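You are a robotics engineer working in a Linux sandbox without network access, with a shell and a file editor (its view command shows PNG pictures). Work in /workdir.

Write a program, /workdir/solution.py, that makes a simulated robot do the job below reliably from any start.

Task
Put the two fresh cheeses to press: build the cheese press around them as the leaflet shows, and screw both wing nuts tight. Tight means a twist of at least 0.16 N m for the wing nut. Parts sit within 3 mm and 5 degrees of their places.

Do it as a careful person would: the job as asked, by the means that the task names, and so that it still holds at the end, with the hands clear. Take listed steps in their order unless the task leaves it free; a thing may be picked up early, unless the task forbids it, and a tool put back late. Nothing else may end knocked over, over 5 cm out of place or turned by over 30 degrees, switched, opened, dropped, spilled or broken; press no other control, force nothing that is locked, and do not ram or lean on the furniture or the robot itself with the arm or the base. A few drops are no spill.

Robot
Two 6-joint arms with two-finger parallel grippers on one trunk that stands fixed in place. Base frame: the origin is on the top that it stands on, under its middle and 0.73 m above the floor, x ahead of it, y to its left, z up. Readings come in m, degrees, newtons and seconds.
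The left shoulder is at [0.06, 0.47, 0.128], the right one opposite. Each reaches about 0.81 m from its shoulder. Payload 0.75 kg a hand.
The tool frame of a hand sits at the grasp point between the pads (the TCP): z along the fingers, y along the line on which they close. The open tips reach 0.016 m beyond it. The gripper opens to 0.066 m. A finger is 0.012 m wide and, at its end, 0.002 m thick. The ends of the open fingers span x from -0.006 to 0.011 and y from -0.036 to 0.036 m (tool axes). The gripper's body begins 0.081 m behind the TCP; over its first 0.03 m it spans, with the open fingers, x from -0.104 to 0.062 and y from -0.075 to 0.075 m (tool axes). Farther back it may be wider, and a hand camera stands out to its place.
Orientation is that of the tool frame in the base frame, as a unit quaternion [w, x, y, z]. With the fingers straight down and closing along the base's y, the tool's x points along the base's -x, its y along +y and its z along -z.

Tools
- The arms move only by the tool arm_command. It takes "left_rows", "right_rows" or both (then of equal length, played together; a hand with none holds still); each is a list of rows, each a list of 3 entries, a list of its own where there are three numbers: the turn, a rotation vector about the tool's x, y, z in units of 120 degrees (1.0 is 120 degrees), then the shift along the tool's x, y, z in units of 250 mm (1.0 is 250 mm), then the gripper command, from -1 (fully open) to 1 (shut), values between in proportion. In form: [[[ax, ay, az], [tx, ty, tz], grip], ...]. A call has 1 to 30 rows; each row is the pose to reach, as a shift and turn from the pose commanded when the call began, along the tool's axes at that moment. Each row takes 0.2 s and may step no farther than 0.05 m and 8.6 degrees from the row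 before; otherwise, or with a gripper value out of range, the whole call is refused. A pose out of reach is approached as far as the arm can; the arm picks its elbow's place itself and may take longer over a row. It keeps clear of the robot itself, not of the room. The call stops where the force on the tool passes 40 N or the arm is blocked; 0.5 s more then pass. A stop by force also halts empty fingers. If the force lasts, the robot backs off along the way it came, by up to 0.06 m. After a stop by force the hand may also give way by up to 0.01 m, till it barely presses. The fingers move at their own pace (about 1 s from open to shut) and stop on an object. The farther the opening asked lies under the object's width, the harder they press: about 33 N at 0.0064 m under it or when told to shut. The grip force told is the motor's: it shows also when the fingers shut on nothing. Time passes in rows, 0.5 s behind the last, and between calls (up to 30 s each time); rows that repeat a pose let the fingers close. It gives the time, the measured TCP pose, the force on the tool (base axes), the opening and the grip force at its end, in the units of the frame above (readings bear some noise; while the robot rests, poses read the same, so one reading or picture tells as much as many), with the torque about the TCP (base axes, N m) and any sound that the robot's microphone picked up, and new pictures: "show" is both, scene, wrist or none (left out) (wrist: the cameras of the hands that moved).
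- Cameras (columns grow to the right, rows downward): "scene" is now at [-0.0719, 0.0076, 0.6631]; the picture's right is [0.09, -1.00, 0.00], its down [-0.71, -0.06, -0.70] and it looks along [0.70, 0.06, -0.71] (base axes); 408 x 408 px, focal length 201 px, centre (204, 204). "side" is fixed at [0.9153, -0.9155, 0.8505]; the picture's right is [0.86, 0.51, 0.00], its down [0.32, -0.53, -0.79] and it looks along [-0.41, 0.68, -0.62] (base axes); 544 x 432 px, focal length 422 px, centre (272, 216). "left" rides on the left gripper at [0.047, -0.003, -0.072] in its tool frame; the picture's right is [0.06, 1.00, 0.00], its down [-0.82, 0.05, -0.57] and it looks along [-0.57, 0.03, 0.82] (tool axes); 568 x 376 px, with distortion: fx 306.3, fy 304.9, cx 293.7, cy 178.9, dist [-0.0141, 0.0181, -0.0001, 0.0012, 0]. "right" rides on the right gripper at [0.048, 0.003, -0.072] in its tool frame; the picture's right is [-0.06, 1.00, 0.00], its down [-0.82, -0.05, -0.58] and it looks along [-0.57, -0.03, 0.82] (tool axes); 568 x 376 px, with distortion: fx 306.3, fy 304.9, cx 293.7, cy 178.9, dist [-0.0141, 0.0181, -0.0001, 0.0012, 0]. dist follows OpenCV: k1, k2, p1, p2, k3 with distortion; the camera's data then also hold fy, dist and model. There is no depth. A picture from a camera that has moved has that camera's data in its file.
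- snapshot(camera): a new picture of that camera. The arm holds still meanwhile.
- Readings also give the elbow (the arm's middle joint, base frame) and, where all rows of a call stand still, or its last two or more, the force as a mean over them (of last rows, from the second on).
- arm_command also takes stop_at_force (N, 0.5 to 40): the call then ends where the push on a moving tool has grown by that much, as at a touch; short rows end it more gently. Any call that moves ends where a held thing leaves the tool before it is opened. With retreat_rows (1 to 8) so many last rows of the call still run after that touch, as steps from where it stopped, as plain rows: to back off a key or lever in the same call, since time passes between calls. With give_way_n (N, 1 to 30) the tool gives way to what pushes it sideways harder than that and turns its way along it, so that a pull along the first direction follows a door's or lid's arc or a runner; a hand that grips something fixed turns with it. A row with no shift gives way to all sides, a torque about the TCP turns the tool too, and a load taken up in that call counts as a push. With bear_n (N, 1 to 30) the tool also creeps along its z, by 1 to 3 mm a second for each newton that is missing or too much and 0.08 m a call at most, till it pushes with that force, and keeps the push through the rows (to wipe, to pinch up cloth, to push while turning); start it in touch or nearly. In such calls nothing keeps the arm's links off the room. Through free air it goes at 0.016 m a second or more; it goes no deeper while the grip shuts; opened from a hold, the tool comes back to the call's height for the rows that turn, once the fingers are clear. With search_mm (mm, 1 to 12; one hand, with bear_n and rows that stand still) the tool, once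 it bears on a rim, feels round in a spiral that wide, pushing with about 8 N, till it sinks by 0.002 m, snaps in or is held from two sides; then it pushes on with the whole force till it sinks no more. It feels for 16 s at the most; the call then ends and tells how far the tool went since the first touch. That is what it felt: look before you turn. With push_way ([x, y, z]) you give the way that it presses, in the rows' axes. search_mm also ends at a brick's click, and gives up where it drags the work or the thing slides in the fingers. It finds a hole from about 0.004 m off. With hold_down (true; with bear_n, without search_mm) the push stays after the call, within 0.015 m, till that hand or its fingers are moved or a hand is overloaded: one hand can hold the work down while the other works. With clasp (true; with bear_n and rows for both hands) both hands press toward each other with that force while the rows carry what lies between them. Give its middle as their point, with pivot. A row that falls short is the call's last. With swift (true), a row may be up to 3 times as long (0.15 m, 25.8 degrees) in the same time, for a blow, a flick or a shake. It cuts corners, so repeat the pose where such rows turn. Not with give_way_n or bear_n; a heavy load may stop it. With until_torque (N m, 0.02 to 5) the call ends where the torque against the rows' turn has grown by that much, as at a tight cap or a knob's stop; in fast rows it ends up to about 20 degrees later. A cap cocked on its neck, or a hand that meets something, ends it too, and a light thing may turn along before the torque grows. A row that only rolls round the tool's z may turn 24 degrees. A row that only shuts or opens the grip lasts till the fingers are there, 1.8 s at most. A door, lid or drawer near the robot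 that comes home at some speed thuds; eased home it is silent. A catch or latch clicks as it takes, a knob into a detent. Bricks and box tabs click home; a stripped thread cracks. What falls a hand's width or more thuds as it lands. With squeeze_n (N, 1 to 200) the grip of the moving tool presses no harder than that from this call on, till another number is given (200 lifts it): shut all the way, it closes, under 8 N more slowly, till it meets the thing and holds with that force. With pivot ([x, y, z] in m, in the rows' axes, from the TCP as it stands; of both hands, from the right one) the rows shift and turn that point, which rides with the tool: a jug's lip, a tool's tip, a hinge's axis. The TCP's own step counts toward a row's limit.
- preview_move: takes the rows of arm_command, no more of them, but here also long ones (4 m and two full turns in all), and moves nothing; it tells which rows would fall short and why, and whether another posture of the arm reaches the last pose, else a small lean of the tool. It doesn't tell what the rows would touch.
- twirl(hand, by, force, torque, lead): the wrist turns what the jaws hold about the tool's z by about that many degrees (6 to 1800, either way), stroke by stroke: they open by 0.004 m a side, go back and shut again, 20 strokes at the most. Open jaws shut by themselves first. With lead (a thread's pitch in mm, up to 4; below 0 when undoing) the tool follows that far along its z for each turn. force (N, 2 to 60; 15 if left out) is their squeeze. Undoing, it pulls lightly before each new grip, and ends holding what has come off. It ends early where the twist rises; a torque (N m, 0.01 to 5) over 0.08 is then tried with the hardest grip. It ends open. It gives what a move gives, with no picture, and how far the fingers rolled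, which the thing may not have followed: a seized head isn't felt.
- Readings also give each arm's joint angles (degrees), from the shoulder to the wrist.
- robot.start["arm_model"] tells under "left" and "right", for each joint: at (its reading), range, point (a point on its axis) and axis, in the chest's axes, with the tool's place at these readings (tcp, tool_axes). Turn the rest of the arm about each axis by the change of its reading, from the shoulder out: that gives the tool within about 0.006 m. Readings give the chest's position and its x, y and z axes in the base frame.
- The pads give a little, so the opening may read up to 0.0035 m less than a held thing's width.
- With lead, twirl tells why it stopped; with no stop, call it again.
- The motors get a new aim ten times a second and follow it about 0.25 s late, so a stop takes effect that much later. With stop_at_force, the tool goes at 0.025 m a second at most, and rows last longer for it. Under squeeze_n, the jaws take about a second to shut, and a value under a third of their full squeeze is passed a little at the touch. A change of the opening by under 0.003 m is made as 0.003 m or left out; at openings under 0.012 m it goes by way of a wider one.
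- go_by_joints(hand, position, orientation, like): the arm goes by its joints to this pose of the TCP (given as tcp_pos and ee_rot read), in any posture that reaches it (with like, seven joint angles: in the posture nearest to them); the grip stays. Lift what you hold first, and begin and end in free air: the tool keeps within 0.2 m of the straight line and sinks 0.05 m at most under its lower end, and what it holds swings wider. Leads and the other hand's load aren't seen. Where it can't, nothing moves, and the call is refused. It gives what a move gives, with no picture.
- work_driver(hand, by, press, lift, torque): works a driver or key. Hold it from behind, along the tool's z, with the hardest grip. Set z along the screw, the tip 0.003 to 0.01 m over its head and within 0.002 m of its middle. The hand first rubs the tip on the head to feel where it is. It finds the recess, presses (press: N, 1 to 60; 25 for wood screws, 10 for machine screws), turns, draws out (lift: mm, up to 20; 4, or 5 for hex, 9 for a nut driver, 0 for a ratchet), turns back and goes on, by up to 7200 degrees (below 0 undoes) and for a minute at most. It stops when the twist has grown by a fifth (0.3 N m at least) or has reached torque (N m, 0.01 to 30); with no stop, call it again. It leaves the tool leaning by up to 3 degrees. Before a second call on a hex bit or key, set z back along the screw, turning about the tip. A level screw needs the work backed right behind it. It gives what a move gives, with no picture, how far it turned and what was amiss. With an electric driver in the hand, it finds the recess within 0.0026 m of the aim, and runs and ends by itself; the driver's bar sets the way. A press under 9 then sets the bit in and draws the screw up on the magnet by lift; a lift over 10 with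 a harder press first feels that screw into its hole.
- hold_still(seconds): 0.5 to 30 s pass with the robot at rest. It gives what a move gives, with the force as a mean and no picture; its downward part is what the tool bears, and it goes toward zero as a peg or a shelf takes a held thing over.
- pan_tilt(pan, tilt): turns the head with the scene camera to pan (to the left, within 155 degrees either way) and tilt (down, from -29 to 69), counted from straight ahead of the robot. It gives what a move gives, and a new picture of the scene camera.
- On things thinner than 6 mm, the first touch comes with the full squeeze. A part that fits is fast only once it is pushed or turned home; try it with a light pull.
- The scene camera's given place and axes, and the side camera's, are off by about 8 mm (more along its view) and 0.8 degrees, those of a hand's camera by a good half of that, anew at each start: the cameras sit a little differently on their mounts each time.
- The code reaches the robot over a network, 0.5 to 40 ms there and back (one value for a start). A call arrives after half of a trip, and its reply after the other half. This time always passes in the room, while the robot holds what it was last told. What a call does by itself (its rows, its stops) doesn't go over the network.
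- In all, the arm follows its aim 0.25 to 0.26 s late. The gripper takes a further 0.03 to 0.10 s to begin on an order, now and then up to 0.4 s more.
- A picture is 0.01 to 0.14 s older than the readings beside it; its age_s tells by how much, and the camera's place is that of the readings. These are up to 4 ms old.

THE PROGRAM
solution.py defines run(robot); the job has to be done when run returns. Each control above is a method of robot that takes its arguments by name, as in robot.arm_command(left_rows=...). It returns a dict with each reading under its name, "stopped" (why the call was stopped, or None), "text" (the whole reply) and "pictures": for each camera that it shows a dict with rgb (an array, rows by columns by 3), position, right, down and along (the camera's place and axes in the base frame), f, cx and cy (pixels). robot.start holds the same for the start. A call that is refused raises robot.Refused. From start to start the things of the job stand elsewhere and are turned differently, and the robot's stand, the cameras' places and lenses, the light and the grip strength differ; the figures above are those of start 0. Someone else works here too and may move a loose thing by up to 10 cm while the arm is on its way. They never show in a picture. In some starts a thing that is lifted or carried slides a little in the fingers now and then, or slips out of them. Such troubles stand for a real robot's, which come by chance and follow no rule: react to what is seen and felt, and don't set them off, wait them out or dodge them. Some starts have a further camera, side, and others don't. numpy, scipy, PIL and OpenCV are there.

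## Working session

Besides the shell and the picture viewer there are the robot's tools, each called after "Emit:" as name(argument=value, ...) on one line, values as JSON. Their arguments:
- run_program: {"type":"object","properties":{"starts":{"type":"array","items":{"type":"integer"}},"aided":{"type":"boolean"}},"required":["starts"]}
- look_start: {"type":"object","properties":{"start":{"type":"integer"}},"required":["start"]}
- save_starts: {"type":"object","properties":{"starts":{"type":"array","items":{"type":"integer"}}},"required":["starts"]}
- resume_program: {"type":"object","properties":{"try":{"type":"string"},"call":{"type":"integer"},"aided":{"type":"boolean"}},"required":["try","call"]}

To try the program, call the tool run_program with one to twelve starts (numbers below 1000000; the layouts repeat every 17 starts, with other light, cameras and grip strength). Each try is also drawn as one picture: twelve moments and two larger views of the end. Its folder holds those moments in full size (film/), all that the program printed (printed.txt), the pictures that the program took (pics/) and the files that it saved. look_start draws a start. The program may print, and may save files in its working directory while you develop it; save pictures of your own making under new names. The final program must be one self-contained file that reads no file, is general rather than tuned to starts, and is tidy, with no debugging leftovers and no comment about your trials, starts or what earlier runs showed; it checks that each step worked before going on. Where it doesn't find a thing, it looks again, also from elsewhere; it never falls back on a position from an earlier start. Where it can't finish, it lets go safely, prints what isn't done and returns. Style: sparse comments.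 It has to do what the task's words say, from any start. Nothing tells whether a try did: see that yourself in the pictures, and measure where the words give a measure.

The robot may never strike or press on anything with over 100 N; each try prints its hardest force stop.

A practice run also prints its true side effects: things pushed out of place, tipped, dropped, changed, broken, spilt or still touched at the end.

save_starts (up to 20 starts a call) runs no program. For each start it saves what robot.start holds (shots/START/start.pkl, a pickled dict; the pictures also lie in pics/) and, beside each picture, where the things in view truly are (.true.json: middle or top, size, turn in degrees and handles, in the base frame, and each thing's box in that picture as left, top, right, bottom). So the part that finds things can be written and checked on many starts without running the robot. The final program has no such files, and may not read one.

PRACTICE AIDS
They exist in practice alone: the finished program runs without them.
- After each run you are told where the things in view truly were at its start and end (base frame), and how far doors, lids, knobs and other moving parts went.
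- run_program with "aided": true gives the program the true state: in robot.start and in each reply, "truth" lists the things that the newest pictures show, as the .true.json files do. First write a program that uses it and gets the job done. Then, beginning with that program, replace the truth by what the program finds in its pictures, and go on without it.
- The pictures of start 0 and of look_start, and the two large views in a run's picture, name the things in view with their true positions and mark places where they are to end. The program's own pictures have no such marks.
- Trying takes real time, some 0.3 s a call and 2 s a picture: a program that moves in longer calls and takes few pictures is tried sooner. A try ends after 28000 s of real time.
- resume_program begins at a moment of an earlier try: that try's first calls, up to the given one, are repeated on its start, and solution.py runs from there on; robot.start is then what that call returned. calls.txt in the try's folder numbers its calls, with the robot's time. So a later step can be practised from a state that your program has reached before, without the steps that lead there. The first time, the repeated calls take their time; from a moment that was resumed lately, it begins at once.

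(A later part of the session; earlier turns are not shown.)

```bash
cd /workdir/dev; cat src/a_*.py src/b_*.py src/c_*.py src/d_*.py
```

```text
"""Builds the cheese press around the two cheeses and tightens its wing nuts.

Every part has a small solid model that is fitted to the edges in the hand cameras' pictures.
One Kalman filter holds the poses of the parts together with the errors of both arms and their
cameras, so each picture also calibrates the robot. Lengths are in metres, angles in degrees.
"""
from contextlib import suppress
from itertools import product
from operator import itemgetter

import cv2
import numpy as np
from scipy.linalg import block_diag
from scipy.spatial import ConvexHull
from scipy.spatial.transform import Rotation

MM = 0.001
X, Y, Z = np.eye(3)
first = itemgetter(0)


class Trouble(Exception):
    """A step did not work."""


class Stuck(Exception):
    """The job cannot be finished."""


class NoWay(Trouble):
    """No path to a posture is free."""


class Lost(Trouble):
    def __init__(self, thing):
        super().__init__(f"a {thing.kind.name} is not where it should be")
        self.thing = thing


# ---------------------------------------------------------------- geometry

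def unit(v):
    return v / (np.linalg.norm(v, axis=-1, keepdims=True) + 1e-12)


def norm(v):
    return float(np.linalg.norm(v))


def turn(rotation):
    return cv2.Rodrigues(np.radians(np.asarray(rotation, float)))[0]


def rotvec(R):
    return Rotation.from_matrix(R).as_rotvec(degrees=True)


def pose(p=(0, 0, 0), R=np.eye(3)):
    T = np.eye(4)
    T[:3, :3], T[:3, 3] = R, p
    return T


def flat(x, y, z=0.0, yaw=0.0):
    return pose((x, y, z), turn(Z * yaw))


def pointing(p, azimuth, lean):
    """A tool pose whose fingers point down and lean towards the azimuth."""
    return pose(p, turn(Z * azimuth) @ turn(Y * (180 - lean)))


def inv(T):
    return pose(-T[:3, :3].T @ T[:3, 3], T[:3, :3].T)


def apply(T, points):
    return np.asarray(points) @ T[:3, :3].T + T[:3, 3]


def shifted(T, shift):
    return pose(T[:3, 3] + shift, T[:3, :3])


def turned(T, rotation, about):
    R = turn(rotation)
    return pose(about + R @ (T[:3, 3] - about), R @ T[:3, :3])


def nudged(T, step):
    """T after a step of three shifts (mm) and three turns about its own origin."""
    return pose(T[:3, 3] + step[:3] * MM, turn(step[3:]) @ T[:3, :3])


def step_to(A, B):
    return np.r_[(B[:3, 3] - A[:3, 3]) / MM, rotvec(B[:3, :3] @ A[:3, :3].T)]


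def between(A, B):
    """Poses along the straight way from A to B."""
    step = step_to(A, B)
    count = int(np.abs(step).max() / 10) + 1
    return [nudged(A, step * k / count) for k in range(1, count + 1)]


def angle(a, b):
    return float(np.degrees(np.arccos(np.clip(unit(a) @ unit(b), -1, 1))))


def heading(v):
    return float(np.degrees(np.arctan2(v[1], v[0])))


def wrap(a, period=360.0):
    return (a + period / 2) % period - period / 2


def turn_onto(a, b):
    return unit(np.cross(a, b)) * angle(a, b)


# ---------------------------------------------------------------- shapes

def ring(r, z, x=0.0, y=0.0, n=32):
    a = np.arange(n) * 2 * np.pi / n
    r = r * (1 + 1 / np.cos(np.pi / n)) / 2
    return np.c_[x + r * np.cos(a), y + r * np.sin(a), np.full(n, z)] * MM


def lathe(*profile, x=0.0, y=0.0):
    return np.vstack([ring(r, z, x, y) for r, z in profile])


def drum(r, z0, z1, x=0.0, y=0.0):
    return lathe((r, z0), (r, z1), x=x, y=y)


def slab(length, width, z0, z1, corner=0.0):
    dx, dy = length / 2 - corner, width / 2 - corner
    return np.vstack([ring(corner, z, sx * dx, sy * dy, 20)
                      for z in (z0, z1) for sx in (-1, 1) for sy in (-1, 1)])


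def mirrored(points, axis):
    return points * (1 - 2 * axis)


class Hull:
    def __init__(self, points):
        hull = ConvexHull(points)
        self.corners = points[hull.vertices]
        self.planes = np.unique(hull.equations.round(6), axis=0)
        face = np.repeat(np.arange(len(hull.simplices)), 3)
        k = np.tile(np.arange(3), len(hull.simplices))
        other = hull.neighbors[face, k]
        n1, n2 = hull.equations[face, :3], hull.equations[other, :3]
        bend = (n1 * n2).sum(1)
        keep = (face < other) & (bend < 0.9999)
        self.a = points[hull.simplices[face, (k + 1) % 3]][keep]
        self.b = points[hull.simplices[face, (k + 2) % 3]][keep]
        self.n1, self.n2, self.sharp = n1[keep], n2[keep], bend[keep] < 0.5
        self.centre = (points.min(0) + points.max(0)) / 2
        self.radius = np.linalg.norm(points - self.centre, axis=1).max()

    def span(self, eye, rays, grow):
        """The stretch of each ray (0 at the eye, 1 at its end) that lies inside."""
        height = self.planes[:, :3] @ eye + self.planes[:, 3] - grow
        rate = rays @ self.planes[:, :3].T
        t = -height / np.where(np.abs(rate) < 1e-12, 1e-12, rate)
        return np.where(rate < 0, t, 0).max(1), np.where(rate >= 0, t, 1).min(1).clip(max=1)

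    def depth(self, points):
        return (points @ self.planes[:, :3].T + self.planes[:, 3]).max(-1)


class Solid(Hull):
    """A convex body of one material, less its convex hollows."""

    def __init__(self, skin, points, *hollows):
        super().__init__(points)
        self.skin, self.hollows = skin, [Hull(h) for h in hollows]
        self.walls = [h.planes[np.abs(h.planes[:, None] - self.planes).max(2).min(1) > 1e-5]
                      for h in self.hollows]

    def distance(self, points):
        return np.max([self.depth(points)] + [-(points @ w[:, :3].T + w[:, 3]).max(-1)
                                              for w in self.walls], axis=0)

    def entry(self, eye, rays):
        """Where along each ray it first meets the body; 1 if it misses."""
        t0, t1 = self.span(eye, rays, 0)
        for hollow in self.hollows:
            h0, h1 = hollow.span(eye, rays, 0.01 * MM)
            t0 = np.where((h0 <= t0) & (h1 > t0), h1, t0)
        return np.where(t0 < t1, t0, 1)

    def hides(self, eye, points):
        rays = points - eye
        length, centre = np.linalg.norm(rays, axis=1), self.centre - eye
        hidden = centre @ centre - (rays @ centre / length) ** 2 < self.radius ** 2
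        near = rays[hidden]
        if not len(near):
            return hidden
        t0, t1 = self.span(eye, near, -0.15 * MM)
        inside = t1 - t0
        for hollow in self.hollows:
            h0, h1 = hollow.span(eye, near, 0.15 * MM)
            inside -= np.clip(np.minimum(t1, h1) - np.maximum(t0, h0), 0, None)
        hidden[hidden] = inside * length[hidden] > 0.1 * MM
        return hidden

    def frame(self, spacing):
        """Points along the sharp edges."""
        points = np.vstack([np.linspace(a, b, int(norm(b - a) / spacing) + 2)
                            for a, b in zip(self.a[self.sharp], self.b[self.sharp])] + [self.corners])
        return points[np.unique(np.rint(points / spacing), axis=0, return_index=True)[1]]

    def outline(self, eye, spacing):
        """Points on the outline and the sharp edges: place, direction, outward side, is outline."""
        found = []
        for hull in [self] + self.hollows:
            front1 = ((eye - hull.a) * hull.n1).sum(1) > 0
            front2 = ((eye - hull.a) * hull.n2).sum(1) > 0
            if hull is self:
                rim = front1 != front2
                use, side = rim | (hull.sharp & front1), hull.n1 + hull.n2
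            else:
                use = hull.sharp & (self.depth(hull.a) > -1e-5) & (self.depth(hull.b) > -1e-5)
                side = -np.where(np.abs(hull.n1[:, 2:]) < 0.5, hull.n1, hull.n2)
                rim = ((eye - hull.a) * side).sum(1) < 0
            a, along = hull.a[use], (hull.b - hull.a)[use]
            ends = np.r_[0, np.cumsum(np.linalg.norm(along, axis=1))]
            at = np.arange(spacing / 2, ends[-1], spacing)
            i = np.searchsorted(ends, at) - 1
            t = (at - ends[i]) / (ends[i + 1] - ends[i])
            found.append((a[i] + along[i] * t[:, None], unit(along[i]), side[use][i], rim[use][i]))
        return [np.concatenate(column) for column in zip(*found)]


# ---------------------------------------------------------------- the parts (sizes in mm)

class Kind:
    """A sort of part. It looks the same after a turn by `spin` about its z (0: it is round) and,
    if it flips, upside down. It can rest at the given tilts about its x."""

    def __init__(self, name, spin, *solids, flips=False, tilts=(0,)):
        self.name, self.spin, self.solids, self.flips, self.tilts = name, spin, solids, flips, tilts
        self.skin, self.corners = solids[0].skin, np.vstack([solid.corners for solid in solids])
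        self.half = np.abs(self.corners).max(0)
        self.radius = np.linalg.norm(self.corners, axis=1).max()
        frame = np.vstack([solid.frame(max(self.radius / 12, 5 * MM)) for solid in solids])
        self.balls = np.c_[frame, np.zeros(len(frame))]

    def distance(self, points):
        return np.min([solid.distance(points) for solid in self.solids], axis=0)

    def resting(self, place, tilt, yaw):
        R = turn(Z * yaw) @ turn(X * tilt)
        return pose(place - Z * (self.corners @ R[2]).min(), R)


def spun(T, step):
    return [T @ flat(0, 0, yaw=yaw) for yaw in range(0, 360, step)]


def likenesses(kind, T):
    """The poses in which a part looks just as it does at T."""
    if not kind.spin:
        T = T @ flat(0, 0, yaw=heading(T[2, :2]))
    return [S @ pose(R=turn(X * flip)) for S in spun(T, kind.spin or 15)
            for flip in (0, 180)[:1 + kind.flips]]


def likeness(kind, A, B):
    return any(np.allclose(T, B, atol=0.01) for T in likenesses(kind, A))


def tube(skin, outer, inner, height):
    return Solid(skin, drum(outer, -height / 2, height / 2), drum(inner, -height / 2, height / 2))


def wedge(width, *profile):
    return np.array([(x, y, z) for y in (-width / 2, width / 2) for x, z in profile]) * MM


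ROD_X, ROD_TOP, DISC_X = 102, 160.5, 39.5
FULL_OPENING, PAD = 0.066, np.array([3, 0, 16.6]) * MM
WING = np.array([(x, y, z) for y in (-1.95, 1.95) for x, z in (
    (7, -8), (12.5, -7), (20, 2), (20, 6), (18, 9), (15, 10.5), (10.5, 8.5), (7, 0))]) * MM
FINGER = np.array([(-1.8, 0.15, 16.6), (8.2, 0.15, 16.6), (-1.8, 1.5, 16.6), (8.2, 1.5, 16.6),
                   (-18.1, 4.55, -30), (23, 4.55, -30), (-12, 20.8, -30), (18, 20.8, -30)]) * MM
KNUCKLE = np.vstack([FINGER[4:], MM * np.array([(x, y, z) for y, z, xs in (
    (6, -50, (-26, 31)), (23, -42, (-22, 27)), (24, -54, (-24, 31)), (6, -78, (-22, 27)),
    (26, -78, (-22, 27))) for x in xs])])

TRAY = Kind("tray", 180, Solid("dark wood", slab(240, 300, -5, 5, 12)))
BASE = Kind("press base", 180,
            Solid("wood", slab(250, 120, 0, 22), slab(172, 92, 18, 22)),
            *[Solid("steel", drum(r, 22, top, x)) for x in (-ROD_X, ROD_X)
              for r, top in ((3.9, ROD_TOP), (9, 24))])
PAN = Kind("whey pan", 180,
           Solid("steel", slab(170, 90, -9, 9, 10), slab(164, 84, -7, 9, 7)),
           *[Solid(skin, drum(r, -7, -1, x)) for x in (-DISC_X, DISC_X)
             for skin, r in (("steel", 25), ("groove", 21), ("groove", 14))])
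HOOP = Kind("hoop", 0, tube("blue", 30, 27.2, 48), flips=True, tilts=(0, 90))
CHEESE = Kind("cheese", 0, Solid("cream", lathe((25.4, -15), (25.4, 12.3), (22.7, 15))), tilts=(0, 90))
SQUEEZED_CHEESE = Kind("cheese", 0, Solid("cream", CHEESE.corners * [1, 0.975, 1]))
FOLLOWER = Kind("follower", 0, Solid("wood", drum(26, -18, -9)), Solid("wood", drum(9, -9, 18)),
                tilts=(0, 122, 180))
BAR = Kind("bar", 180, Solid("wood", slab(240, 30, -9, 9, 6),
                             *[drum(4.5, -9, 9, x) for x in (-ROD_X, ROD_X)]), flips=True, tilts=(0, 90))
SPRING = Kind("spring", 0, tube("red", 9.7, 6.2, 30), flips=True, tilts=(0, 90))
COLLAR = Kind("collar", 0, tube("brass", 12, 4.3, 10), flips=True, tilts=(0, 90))
NUT = Kind("wing nut", 180, Solid("steel", drum(8, -10.5, 0), drum(4.25, -10.5, 0)),
           Solid("steel", WING), Solid("steel", mirrored(WING, X)), tilts=(0, 90, 180))
PEGS = Kind("pegs", 360, *[Solid("wood", drum(3.5, 5, 13, x, y))
                           for x in (-92, -40, 12) for y in (-120, -68)])
LEAFLET = Kind("leaflet", 360, Solid("steel", wedge(420, (96.5, 0), (96.5, 3), (-53, 265), (-57, 265), (-96.5, 0))))
LEAFLET_FACE = Kind("leaflet's face", 360, Solid("steel", wedge(420, (96.5, 3), (-53, 265), (-55, 264), (94.5, 2))))
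UNSEEN = Kind("unseen", 360, Solid("", wedge(720, (350, 0), (130, 270), (75, 270), (75, 0))),
              Solid("", slab(900, 1200, 0, 170) + X * 0.635))
JAW = Kind("jaw", 360, Solid("black", FINGER), Solid("black", KNUCKLE))
PALM = Kind("palm", 360, *[Solid("black", wedge(width, *profile)) for width, profile in (
    (151, ((-20, -70), (20, -70), (20, -98), (-20, -98))),
    (50, ((20, -98), (20, -140), (-80, -142), (-118, -118), (-105, -92))),
    (22, ((20, -80), (20, -95), (50, -90), (63, -80), (50, -66))))])
# ---------------------------------------------------------------- arms

SHOULDERS = {"left": np.array([0.06, 0.47, 0.128]), "right": np.array([0.06, -0.47, 0.128])}
JOINT_SIGNS = {"left": np.array([-1, 1, 1, -1, 1, -1]), "right": np.ones(6)}
JOINT_LOW = np.array([-100, -95, 28, -160, 12, -165])
JOINT_HIGH = np.array([100, 66, 160, 160, 121, 165])
UPPER_ARM, FOREARM, HAND = np.array([0.05955, 0, 0.3]), 0.3, 0.1997
POST_RADIUS = 0.105  # the robot keeps a hand this far from its shoulder's axis
JOINT_STEP = np.array([0.04, 0.06, 0.08, 0.1, 0.1, 0.15])
# Errors of an arm: its stand (6), its joints after the first (5) and its camera's mount (6).
ARM_DOUBT = np.r_[5, 5, 3, 0.4, 0.4, 0.7, 0.5, 0.5, 2, 2, 2, 5, 3, 8, 0.5, 0.5, 0.5]
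ARM_DRIFT = np.r_[[0.2] * 3, [0.01] * 3, [0.02] * 2, [0.06] * 3, [0] * 6]


def balls(radius, xs, ys, zs):
    return np.array([(x, y, z, radius) for x, y, z in product(xs, ys, zs)]) * MM


FINGER_BALLS = np.vstack([balls(r, (3 - x, 3, 3 + x), [y], [z]) for r, x, y, z in (
    (1, 4.5, 1, 15.6), (1.8, 5.5, 2.4, 10), (3, 6.5, 4.2, 3), (4.6, 8.5, 6.6, -7), (6.6, 10.5, 9.8, -19),
    (9, 14, 14, -35), (12, 17, 16, -54))])
PALM_BALLS = np.pad(np.vstack([solid.frame(9 * MM) for solid in PALM.solids]), ((0, 0), (0, 1)))
HAND_BALLS = np.vstack([balls(25, [0], (-20, 20), (-45, -5)), balls(28, [0], (-58, -20, 20, 58), [-84]),
                        balls(36, (-88, -45, -5), [0], [-116]), balls(18, [48], [0], [-80])])
# From the hand over the wrist to the elbow.
LIMB_RADII = np.array([36, 36, 42, 42, 44, 44, 44, 40, 36, 36, 36, 36, 38, 40, 40]) * MM
UPPER_ARM_BALLS = np.vstack([balls(26, [0.185 * z - 25], (-32, -11, 11, 32), [z]) for z in range(140, 301, 20)]
                            + [balls(28, [60], (-25, 25), [300])])


def moved_balls(T, these):
    return np.c_[apply(T, these[:, :3]), these[:, 3]]


def jaw_poses(tool, opening):
    return [tool @ pose(Y * s * opening / 2, np.diag([1, s, 1])) for s in (-1, 1)]


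def links(q):
    """Elbow, wrist and tool pose as seen from the shoulder."""
    R = turn(Z * q[0]) @ turn(Y * q[1])
    elbow = R @ UPPER_ARM
    R = R @ turn(Y * (q[2] - 90))
    wrist = elbow + FOREARM * R[:, 0]
    R = R @ turn(X * q[3]) @ turn(Y * q[4]) @ turn(X * q[5]) @ turn(Y * 90)
    return elbow, wrist, pose(wrist + HAND * R[:, 2], R)


def joints(T):
    """The elbow-up postures for tool poses seen from the shoulder; NaN where there is none."""
    wrist = T[..., :3, 3] - HAND * T[..., :3, 2]
    a, b, c = norm(UPPER_ARM), FOREARM, np.linalg.norm(wrist, axis=-1)
    c = np.where((c > 0.1) & (c < a + b), c, np.nan)
    kink, swing = np.arctan2(UPPER_ARM[0], UPPER_ARM[2]), np.arctan2(wrist[..., 1], wrist[..., 0])
    lift = np.arccos(wrist[..., 2] / c) - np.arccos((a * a + c * c - b * b) / (2 * a * c)) - kink
    bend = np.pi - np.arccos((a * a + b * b - c * c) / (2 * a * b)) + kink
    ahead = np.multiply.outer(np.cos(swing), X) + np.multiply.outer(np.sin(swing), Y)
    left = np.multiply.outer(np.cos(swing), Y) - np.multiply.outer(np.sin(swing), X)
    level, steep = np.sin(lift + bend)[..., None], np.cos(lift + bend)[..., None]
    W = np.stack([level * ahead + steep * Z, left, level * Z - steep * ahead], -2) @ T[..., :3, :3]
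    return np.degrees(np.stack([swing, lift, bend, np.arctan2(W[..., 1, 2], -W[..., 2, 2]),
                                np.arccos(W[..., 0, 2].clip(-1, 1)), np.arctan2(W[..., 0, 1], -W[..., 0, 0])], -1))


def sag(q):
    upper, fore = np.sin(np.radians([q[1] + 11, q[1] + q[2]]))
    return np.array([0, 1.1 * upper + 0.45 * fore, 0.55 * fore, 0, 0, 0])


class Lens:
    """The data of a camera."""

    def __init__(self, picture):
        axes = np.c_[picture["right"], picture["down"], picture["along"]]
        self.pose = pose(picture["position"], Rotation.from_matrix(axes).as_matrix())
        self.focal = np.array([picture["f"], picture.get("fy", picture["f"])])
        self.centre = np.array([picture["cx"], picture["cy"]]) - 0.5
        self.warp = picture.get("dist", np.zeros(5))
        self.size = np.array(picture["rgb"].shape[1::-1])

    def project(self, points):
        """Pixels of points that are given in the camera's frame."""
        xy = points[..., :2] / np.maximum(points[..., 2:], MM)
        r2 = np.minimum((xy * xy).sum(-1, keepdims=True), 2)
        k1, k2, p1, p2, _ = self.warp
        xy = (xy * (1 + k1 * r2 + k2 * r2 * r2) + 2 * xy.prod(-1, keepdims=True) * [p1, p2]
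              + (r2 + 2 * xy * xy) * [p2, p1])
        return xy * self.focal + self.centre


class Arm:
    """One arm: its calibration, and commands that make up for sag and joint friction."""

    def __init__(self, side, start):
        self.side, self.shoulder = side, SHOULDERS[side]
        self.errors = np.zeros(len(ARM_DOUBT))
        self.read(start)
        self.lens = Lens(start["pictures"][side])
        self.mount = inv(self.pose()) @ self.lens.pose
        self.aim, self.way, self.opening = self.q, np.zeros(6), FULL_OPENING
        self.grip = None
        self.table_colour = np.float32([150, 175, 145])
        # Per joint: what sag() misses, and half the width of the friction's dead band.
        self.lag = np.c_[[0, 0.12, 0, 0, 0.15, 0], [0.26, 0.67, 0.45, 0.17, 0.17, 0.28]]
        self.lag_cov = np.tile(np.diag([0.1, 0.07]) ** 2, (6, 1, 1))

    def read(self, reply):
        """Takes the posture that best agrees with both the joint and the tool readings."""
        q = JOINT_SIGNS[self.side] * np.delete(reply[self.side + "_joint angles"], 2)
        R = Rotation.from_quat(np.roll(reply[self.side + "_ee_rot"], -1)).as_matrix()
        T = links(q)[2]
        noise = np.repeat([0.12, 0.06], 3)
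        J = np.array([step_to(T, links(q + dq)[2]) / noise for dq in np.eye(6) * 0.05]).T
        miss = step_to(T, pose(reply[self.side + "_tcp_pos"] - self.shoulder, R)) / noise
        self.q = q + 0.05 * np.linalg.solve(J.T @ J + np.eye(6), J.T @ miss)
        self.width = reply[self.side + "_grip_width"]

    def nudge(self, step):
        self.errors = self.errors + step

    def chain(self):
        return [self]

    def stand(self):
        return nudged(pose(self.shoulder), self.errors[:6])

    def pose(self, q=None):
        return self.stand() @ links((self.q if q is None else q) + np.r_[0, self.errors[6:11]])[2]

    def camera(self, q=None):
        return self.pose(q) @ nudged(self.mount, self.errors[11:])

    def postures(self, tools):
        q = joints(inv(self.stand()) @ tools)
        return np.where((q > JOINT_LOW) & (q < JOINT_HIGH), q - np.r_[0, self.errors[6:11]], np.nan)

    def solve(self, T):
        q = self.postures(T)
        return None if np.isnan(q).any() else q

    def reach(self, T):
        """The posture for a tool pose, with the tool leant outwards if it has to be."""
        axis = unit(np.cross(T[:3, 3] - self.shoulder, Z))
        for lean in np.arange(0, 8, 0.25) ** 2:
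            q = self.solve(turned(T, axis * lean, T[:3, 3]))
            if q is not None:
                return q
        raise Trouble("a place is out of reach")

    def facing(self, point, azimuth, pitch, distance):
        """The tool pose whose camera looks at a point; a pitch of 0 is straight down."""
        T = pointing(point, azimuth, pitch - angle(self.mount[:3, 2], Z))
        return shifted(T, point - apply(T @ self.mount, Z * distance))

    def jaws(self, q):
        return [(JAW, T) for T in jaw_poses(self.pose(q), self.width - 1.5 * MM)]

    def limb(self, q):
        """Balls that cover the arm behind the hand."""
        q = q + np.r_[0, self.errors[6:11]]
        elbow, wrist, tool = links(q)
        centres = np.vstack([apply(tool, np.outer([-0.145, -0.172], Z)), np.linspace(wrist, elbow, 13)])
        upper = moved_balls(pose(R=turn(Z * q[0]) @ turn(Y * q[1])), UPPER_ARM_BALLS)
        return moved_balls(self.stand(), np.vstack([np.c_[centres, LIMB_RADII], upper]))

    def aims(self, path, rest):
        """The commands that lead the joints through the postures of a path.

        A joint that has to move is aimed past its dead band; one at rest is aimed at its middle.
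        """
        aims, last, self.way = [], self.q, np.zeros(6)
        for q in path:
            moves = np.abs(q - last) > JOINT_STEP
            self.way = np.where(moves, np.sign(q - last), self.way)
            last = np.where(moves, q, last)
            middle = q - sag(q) - self.lag[:, 0]
            aims.append(middle + self.way * self.lag[:, 1])
        return aims + aims[-1:] + [middle] * int(rest)

    def rows(self, aims):
        """The rows for these aims; an aim that is too far for one row is followed late."""
        origin, rows = inv(links(self.aim)[2]), [np.zeros(6)]
        for aim in aims:
            for share in np.arange(1, 0, -0.05):
                q = self.aim + share * (aim - self.aim)
                row = step_to(np.eye(4), origin @ links(q)[2])
                step = np.abs(row - rows[-1])
                if norm(step[:3]) < 49 and norm(step[3:]) < (8.5 if step[:5].max() > 1e-6 else 23.5):
                    break
            self.aim, rows = q, rows + [row]
        grip = float(np.clip(1 - 2 * self.opening / FULL_OPENING, -1, 1))
        return [[(row[3:] / 120).tolist(), (row[:3] / 250).tolist(), grip] for row in rows[1:]]

    def learn_lag(self, before, goal):
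        """Learns from where a move through free air has left the joints."""
        travel = min(norm(self.q - before), 30)
        self.lag_cov = self.lag_cov + np.diag([5e-5 + 1e-4 * travel, 1e-5 * travel])
        for j in np.flatnonzero(self.way):
            h = np.array([1, -self.way[j]])
            spread = self.lag_cov[j] @ h
            gain = spread / (h @ spread + 0.13 ** 2)
            self.lag[j] += gain * np.clip(self.q[j] - goal[j], -0.4, 0.4)
            self.lag_cov[j] -= np.outer(gain, spread)
```

```bash
cd /workdir/dev; cat src/f_*.py src/g_*.py src/h_look.py
```

```text
# ---------------------------------------------------------------- what is believed

def doubt(shift, rise, tilt, yaw):
    return np.diag(np.square([shift, shift, rise, tilt, tilt, yaw], dtype=float))


class Thing:
    """A part, with its pose in the frame of its parent: a hand, another part or the room."""

    def __init__(self, kind, T):
        self.kind, self.local, self.parent, self.lost = kind, T, None, False
        self.lay = T  # how it lay before it was picked up
        self.faint = False  # it was missed once although it had not moved

    def pose(self):
        return self.parent.pose() @ self.local if self.parent else self.local

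    def placed(self):
        return not self.lost and (not isinstance(self.parent, Thing) or self.parent.placed())

    def shape(self):
        return SQUEEZED_CHEESE if self.kind is CHEESE and isinstance(self.parent, Arm) else self.kind

    def points(self):
        return apply(self.pose(), self.kind.balls[:, :3])

    def chain(self):
        return [self] + (self.parent.chain() if self.parent else [])

    def nudge(self, step):
        self.local = nudged(self.local, step)


class Belief:
    """A Kalman filter over arms and things; each keeps its own mean, this keeps the covariance."""

    def __init__(self):
        self.slots, self.cov = {}, np.zeros((0, 0))

    def reset(self, member, cov):
        if member not in self.slots:
            self.slots[member] = len(self.cov) + np.arange(len(cov))
            self.cov = block_diag(self.cov, cov)
        slot = self.slots[member]
        self.cov[slot] = self.cov[:, slot] = 0
        self.loosen(member, cov)

    def loosen(self, member, cov):
        self.cov[np.ix_(self.slots[member], self.slots[member])] += cov

    def slope(self, measure, members):
        value = measure()
        J = np.zeros((len(value), len(self.cov)))
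        for member in set(members):
            slot = self.slots[member]
            for column, step in zip(slot, np.eye(len(slot)) * 0.01):
                member.nudge(step)
                J[:, column] = (measure() - value) / 0.01
                member.nudge(-step)
        return J

    def correct(self, J, miss, noise):
        """Takes a measurement in, unless it is far from all that is believed."""
        spread = self.cov @ J.T
        weight = np.linalg.inv(J @ spread + noise)
        surprise = miss @ weight @ miss
        if surprise > 50:
            return False
        weight /= max(surprise / 15, 1)
        step = spread @ weight @ miss
        for member, slot in self.slots.items():
            member.nudge(step[slot])
        self.cov -= spread @ weight @ spread.T
        self.cov = (self.cov + self.cov.T) / 2
        return True

    def observe(self, view, thing, scenery, least, slack=0.12):
        """Fits a thing to a view and takes the fit in if its merit is at least `least`."""
        camera, T = view.camera(), thing.pose()
        J = self.slope(lambda: step_to(T, camera @ inv(view.camera()) @ thing.pose()),
                       [view.arm] + thing.chain())
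        lever = np.eye(6)
        lever[:3, 3:] = np.radians(np.cross(T[:3, 3] - camera[:3, 3], np.eye(3))) / MM
        jitter = doubt(slack, slack, slack * 0.8, slack * 0.8)
        if view.arm not in thing.chain():
            jitter += lever @ doubt(0.12, 0.12, 0.05, 0.05) @ lever.T
        fit = Fit([view], thing.shape(), T, J @ self.cov @ J.T + jitter, scenery)
        fit.taken = fit.merit >= least and self.correct(
            J, step_to(T, fit.anchor) + fit.step, fit.cov + jitter)
        return fit


# ---------------------------------------------------------------- moving

FAST, SLOW, CREEP = 36, 12, 4  # mm in a row
FAR = 0.03


def through(*postures):
    return np.vstack([postures[0]] + [np.linspace(a, b, int(norm((b - a) * [2, 2, 2, 1, 1, 0.5]) / 3) + 2)[1:]
                                      for a, b in zip(postures, postures[1:])])


def strides(path):
    """The lengths of a path's steps in mm; a turn of the tool by a degree counts as five."""
    tools = [links(q)[2] for q in path]
    steps = np.array([step_to(A, B) for A, B in zip(tools, tools[1:])])
    return np.maximum(np.linalg.norm(steps[:, :3], axis=1), 5 * np.linalg.norm(steps[:, 3:], axis=1))


def apart(these, those):
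    return (np.linalg.norm(these[..., None, :3] - those[:, :3], axis=-1)
            - these[..., None, 3] - those[:, 3]).min(-1)


class Robot:
    """Moves the arms among the things that are believed to be there."""

    def __init__(self, controls):
        self.controls, self.things = controls, []
        self.arms = self.left, self.right = [Arm(side, controls.start) for side in SHOULDERS]

    def other(self, arm):
        return self.right if arm is self.left else self.left

    def placed(self):
        return [thing for thing in self.things if thing.placed()]

    def held(self, arm):
        return [thing for thing in self.things if thing.parent is arm]

    def call(self, control, moving, **arguments):
        try:
            reply = getattr(self.controls, control)(**arguments)
        except self.controls.Refused as refusal:
            reply = self.controls.hold_still(seconds=0.5)
            reply["stopped"] = f"a move was refused ({refusal})"
        for arm in self.arms:
            arm.read(reply)
            if arm in moving and "commanded pose is now the measured" in reply["text"]:
                arm.aim = arm.q
            elif arm in moving and (reply["stopped"] or "out of reach" in reply["text"]):
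                arm.aim = arm.q - sag(arm.q) - arm.lag[:, 0]
                reply["stopped"] = reply["stopped"] or "an arm could not follow"
        return reply

    def jump(self, arm, q):
        """Goes to a posture by the joints, after which the commanded pose is known for certain."""
        T = shifted(links(q)[2], arm.shoulder)
        arm.aim = q
        self.call("go_by_joints", [arm], hand=arm.side, position=T[:3, 3].tolist(),
                  orientation=np.roll(Rotation.from_matrix(T[:3, :3]).as_quat(), 1).tolist(),
                  like=np.insert(q * JOINT_SIGNS[arm.side], 2, 0).tolist())

    def send(self, aims, show="none", **options):
        count = max(len(these) for these in aims.values())
        size = int(np.ceil(count / np.ceil(count / 24)))
        for start in range(0, count, size):
            rows = {arm.side + "_rows": arm.rows(these[start:start + size])
                    for arm, these in aims.items()}
            reply = self.call("arm_command", aims, show=show if start + size >= count else "none",
                              **rows, **options)
            if reply["stopped"]:
                raise Trouble(reply["stopped"])
        return reply

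    def follow(self, paths, pace, free=True, show="none"):
        """Plays paths of equal length together; `free` tells that nothing will be touched."""
        paths = {arm: np.vstack([arm.q, path]) for arm, path in paths.items()}
        along = np.r_[0, np.cumsum(np.max([strides(path) for path in paths.values()], axis=0) + 1e-6)]
        count = int(along[-1] / pace) + 3
        speeds = np.minimum(np.minimum(np.arange(count), np.arange(count)[::-1]) + 1, 3)
        at = np.cumsum(speeds) / speeds.sum() * along[-1]
        reply = self.send({arm: arm.aims(np.array([np.interp(at, along, q) for q in path.T]).T, free)
                           for arm, path in paths.items()}, show)
        for arm, path in paths.items():
            if free:
                if strides([arm.q, path[-1]])[0] > 25:
                    raise Trouble("an arm has not arrived")
                arm.learn_lag(path[0], path[-1])
        return reply

    def slide(self, arm, T, pace=SLOW, **options):
        """Takes the tool along a straight line."""
        return self.follow({arm: [arm.reach(P) for P in between(arm.pose(), T)]}, pace, **options)

    def settle(self, arm, T, aside, up):
        """Comes to rest within some mm of T, trying again while friction leaves the tool too far off."""
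        for attempt in range(8):
            miss = step_to(arm.pose(), T)
            if max(norm(miss[:2]) / aside, abs(miss[2]) / up, norm(miss[3:]) / aside) < 1 + attempt / 6:
                break
            self.slide(arm, T)

    def set_jaws(self, arms, opening, squeeze=200):
        for arm in arms:
            arm.opening = opening
        return self.send({arm: [arm.aim] * 3 for arm in arms}, squeeze_n=squeeze)

    def gaps(self, these, skip=()):
        """How far each ball is from the table and from the things, up to FAR."""
        points, gap = these[..., :3], these[..., 2].copy()
        for thing in self.placed():
            if thing not in skip:
                local = apply(inv(thing.pose()), points)
                near = (np.abs(local) - thing.kind.half).max(-1) < these[..., 3] + FAR
                if near.any():
                    gap[near] = np.minimum(gap[near], thing.kind.distance(local[near]))
        return np.minimum(gap - these[..., 3], FAR)

    def room(self, arm, path, opening, target=None):
        """The arm's clearance at each posture. Its fingers may touch the target."""
        held, tools = self.held(arm), [arm.pose(q) for q in path]
        ends = [moved_balls(T, FINGER_BALLS) for T in jaw_poses(np.eye(4), opening)]
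        ends = np.vstack(ends + [moved_balls(t.local, t.kind.balls) for t in held if t is not target])
        body = np.array([np.vstack([arm.limb(q), moved_balls(T, PALM_BALLS)]) for q, T in zip(path, tools)])
        tall = np.vstack([t.points() for t in self.placed() if t not in held])
        tall = np.array([apply(inv(T), tall[tall[:, 2] > 0.03]) for T in tools])
        near = np.linalg.norm(tall + Z * 0.1, axis=2) < 0.15
        palm = np.full(near.shape, FAR)
        palm[near] = PALM.distance(tall[near])
        ends = np.array([moved_balls(T, ends) for T in tools])
        hand = np.hstack([body[:, -len(PALM_BALLS):], ends])
        post = np.linalg.norm(hand[..., :2] - arm.shoulder[:2], axis=2).min(1) - POST_RADIUS
        return np.min([self.gaps(body, held).min(1) - 3 * MM, palm.min(1) - 2 * MM, post,
                       self.gaps(ends, held + [target]).min(1)], axis=0)

    def elbow_room(self, arm, path, coming=()):
        """How far, less a margin, the arm keeps from the other one as that is now and is going to be."""
        def body(a, q):
            return np.vstack([a.limb(q), moved_balls(a.pose(q), HAND_BALLS)])
        other = self.other(arm)
        return apart(np.array([body(arm, q) for q in path]),
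                     np.vstack([body(other, q) for q in (other.q, *coming)])).min(1) - 0.02

    def exits(self, arm, q):
        """Short ways that lead up and away from a posture, with their lengths."""
        tool, ways = arm.pose(q), [(0, [q])]
        for height in (0.04, 0.09, 0.15):
            ways.append((height + 0.01, [q, np.maximum(q - [0, 150 * height, 0, 0, 0, 0], JOINT_LOW)]))
            with suppress(Trouble):
                ways.append((height, [q] + [arm.reach(T) for T in between(tool, shifted(tool, Z * height))]))
        return ways

    def route(self, arm, goal):
        """A path to a posture that keeps clear of everything, the other arm included."""
        if self.elbow_room(arm, [goal])[0] < -0.015:
            raise NoWay("the other arm is in the way")
        draws = np.random.default_rng(0)
        pairs = sorted(product(self.exits(arm, arm.q), self.exits(arm, goal)), key=lambda p: p[0][0] + p[1][0])
        ways = [out + back[::-1] for (_, out), (_, back) in pairs]
        for (_, out), (_, back) in pairs * 2:
            detour = (out[-1] + back[-1]) / 2 + draws.normal([0, -15, 0, 0, 0, 0], [12, 12, 15, 15, 15, 25])
            ways.append(out + [detour.clip(JOINT_LOW, JOINT_HIGH)] + back[::-1])
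        best = (0, None)
        for count, way in enumerate(ways):
            path = through(*way)
            room = np.minimum(self.room(arm, path, arm.width), self.elbow_room(arm, path))
            along = np.r_[0, np.cumsum(strides(path))] * MM
            eased = np.minimum(room[0] + along / 15, room[-1] + (along[-1] - along) / 15) - 3 * MM
            best = max(best, (room[room < eased].min(initial=FAR), path), key=first)
            if best[0] > max(0.02 - count * 0.3 * MM, 0.006):
                return best[1]
        raise NoWay("no way is free")

    def travel(self, arm, goal, **options):
        return self.follow({arm: self.route(arm, goal)}, FAST, **options)


# ---------------------------------------------------------------- looking

# Tool poses of the right arm for a survey: x, y, z, azimuth and lean.
SURVEY = [(0.55, -0.45, 0.28, -120, -30), (0.32, -0.35, 0.26, 0, -15), (0.31, -0.15, 0.25, 10, 0),
          (0.42, -0.17, 0.24, 70, 10), (0.55, -0.25, 0.28, 180, -30), (0.5, -0.55, 0.28, 90, 0),
          (0.35, -0.55, 0.28, 60, 0)]
PARKED = np.array([0, -15, 100, 0, 90, 0])
LEAST = 0.42  # the merit from which on a fit is trusted


def strain(q):
    """Grows as a posture nears the joints' limits, and as the arm straightens and so gets shaky."""
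    limits = np.maximum(1 - np.minimum(q - JOINT_LOW, JOINT_HIGH - q) / 12, 0)
    return (limits ** 2).sum(-1) + (np.maximum(80 - q[..., 2], 0) / 33) ** 2


class Observer(Robot):
    """Keeps the belief up to date from the hands' cameras."""

    def __init__(self, controls):
        super().__init__(controls)
        self.belief = Belief()
        for arm in self.arms:
            self.belief.reset(arm, np.diag(ARM_DOUBT ** 2))

    def add(self, kind, T, cov):
        self.things.append(Thing(kind, T))
        self.belief.reset(self.things[-1], cov)
        return self.things[-1]

    def put(self, thing, parent, T, cov):
        """From now on the thing is believed to be at T and to move with its parent."""
        thing.parent, thing.local = parent, inv(parent.pose()) @ T if parent else T
        self.belief.reset(thing, cov)

    def all_of(self, kind):
        return [thing for thing in self.things if thing.kind is kind]

    def nearest_arm(self, point):
        return min(self.arms, key=lambda arm: norm(arm.shoulder - point))

    def scenery(self, but=None):
        return [(t.kind, t.pose()) for t in self.placed() if t is not but and t.kind is not UNSEEN]

    def travel(self, arm, goal, **options):
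        self.belief.loosen(arm, np.diag(ARM_DRIFT ** 2))
        return super().travel(arm, goal, **options)

    def park(self, arm):
        if np.abs(arm.q - PARKED).max() > 2:
            try:
                self.travel(arm, PARKED)
            except NoWay:
                self.travel(self.other(arm), PARKED)
                self.travel(arm, PARKED)

    def view(self, arm, reply=None):
        reply = reply or self.send({arm: [arm.aim]}, show="wrist")
        return View(reply["pictures"][arm.side], arm, self.other(arm))

    def views(self):
        reply = self.send({arm: [arm.aim] for arm in self.arms}, show="wrist")
        return [self.view(arm, reply) for arm in self.arms]

    def study(self, view, slack=0.12, skip=None):
        """Fits the things in a view, the large ones first, and notes those that are plainly missing."""
        for thing in sorted(self.placed(), key=lambda t: -t.kind.radius):
            if thing is not skip and thing.kind not in (LEAFLET, PEGS, UNSEEN):
                if view.sees(thing.points()).mean() > 0.12:
                    fit = self.belief.observe(view, thing, self.scenery(thing), LEAST, slack)
                    if fit.share > 0.6 and fit.score() < 0.18 and norm((thing.pose() - view.camera())[:3, 3]) < 0.3:
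                        view.missing.append(thing)

    def track(self, views, thing, wide):
        """Follows a thing that may have moved by as much as `wide`; gives the merit of its fit."""
        for view in views:
            self.study(view, skip=thing)
        scenery, T, near = self.scenery(thing), thing.pose(), doubt(0.7, 0.7, 0.7, 0.7)
        fits = [Fit(views, thing.shape(), T, cov, scenery)
                for cov in (near, block_diag(wide[:3, :3], near[3:, 3:]), wide)]
        best = max(fits, key=lambda fit: fit.score() - 0.05 * fits.index(fit))
        if best is not fits[0] and best.merit > LEAST:
            note("      shifted", thing.kind.name, np.array([f.score() for f in fits]) * 100, step_to(T, best.pose))
            self.put(thing, thing.parent, best.pose, doubt(1, 1, 1.5, 1.5))
        merit = 0
        for view in views:
            fit = self.belief.observe(view, thing, scenery, LEAST)
            if fit.merit > LEAST and not fit.taken:
                note("      rejected", thing.kind.name, fit.merit, step_to(thing.pose(), fit.pose))
                self.belief.loosen(thing, doubt(1.5, 1.5, 1.5, 1.5))
                fit = self.belief.observe(view, thing, scenery, LEAST)
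            merit = max(merit, fit.merit)
        return merit

    def floor(self):
        """The height above which a hand is clear of lost parts."""
        return max([0.06 + max(t.kind.half[2], 0.04) for t in self.things if t.lost], default=0)

    def vantage(self, arm, points, but=None, unlike=(), coming=()):
        """The posture from which the arm's camera best sees these points, and from a new side."""
        centre, scenery, options = points.mean(0), self.scenery(but), []
        sides = [view.camera()[:3, 3] - centre for view in unlike]
        for azimuth, pitch, distance in product(range(0, 360, 20), (15, 40, 65), (0.18, 0.24, 0.32, 0.42)):
            tool = arm.facing(centre, azimuth, pitch, distance)
            q = arm.solve(tool)
            if q is not None and tool[2, 3] > self.floor():
                novelty = min([angle(arm.camera(q)[:3, 3] - centre, side) for side in sides], default=90)
                options.append((strain(q) / 2 + distance / 0.08 + (max(70 - novelty, 0) / 30) ** 2
                                + abs(pitch - 45) / 50 + norm(q - arm.q) / 300, q))
        found = []
        for cost, q in sorted(options, key=first):
            if len(found) > 2 and cost > sorted(option[0] for option in found)[2]:
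                break
            if min(self.room(arm, [q], arm.width)[0], self.elbow_room(arm, [q], coming)[0]) > 0.015:
                seen = Sight(arm, q, self.other(arm)).sees(points, scenery).mean()
                if seen > 0.15:
                    found.append((cost + 7 * (1 - seen), q))
        for _, q in sorted(found, key=first)[:3]:
            with suppress(Trouble):
                self.route(arm, q)
                return q
        return None

    def behold(self, arm, points, **options):
        """A view of these points, if the arm can get one."""
        q = self.vantage(arm, points, **options)
        return [] if q is None else [self.view(arm, self.travel(arm, q, show="wrist"))]

    def survey(self, arm):
        side, views = 1 if arm is self.right else -1, []
        for x, y, z, azimuth, lean in SURVEY:
            q = arm.reach(pointing((x, side * y, z), side * azimuth, lean))
            views.append(self.view(arm, self.travel(arm, q, show="wrist")))
        self.park(arm)
        return views
```

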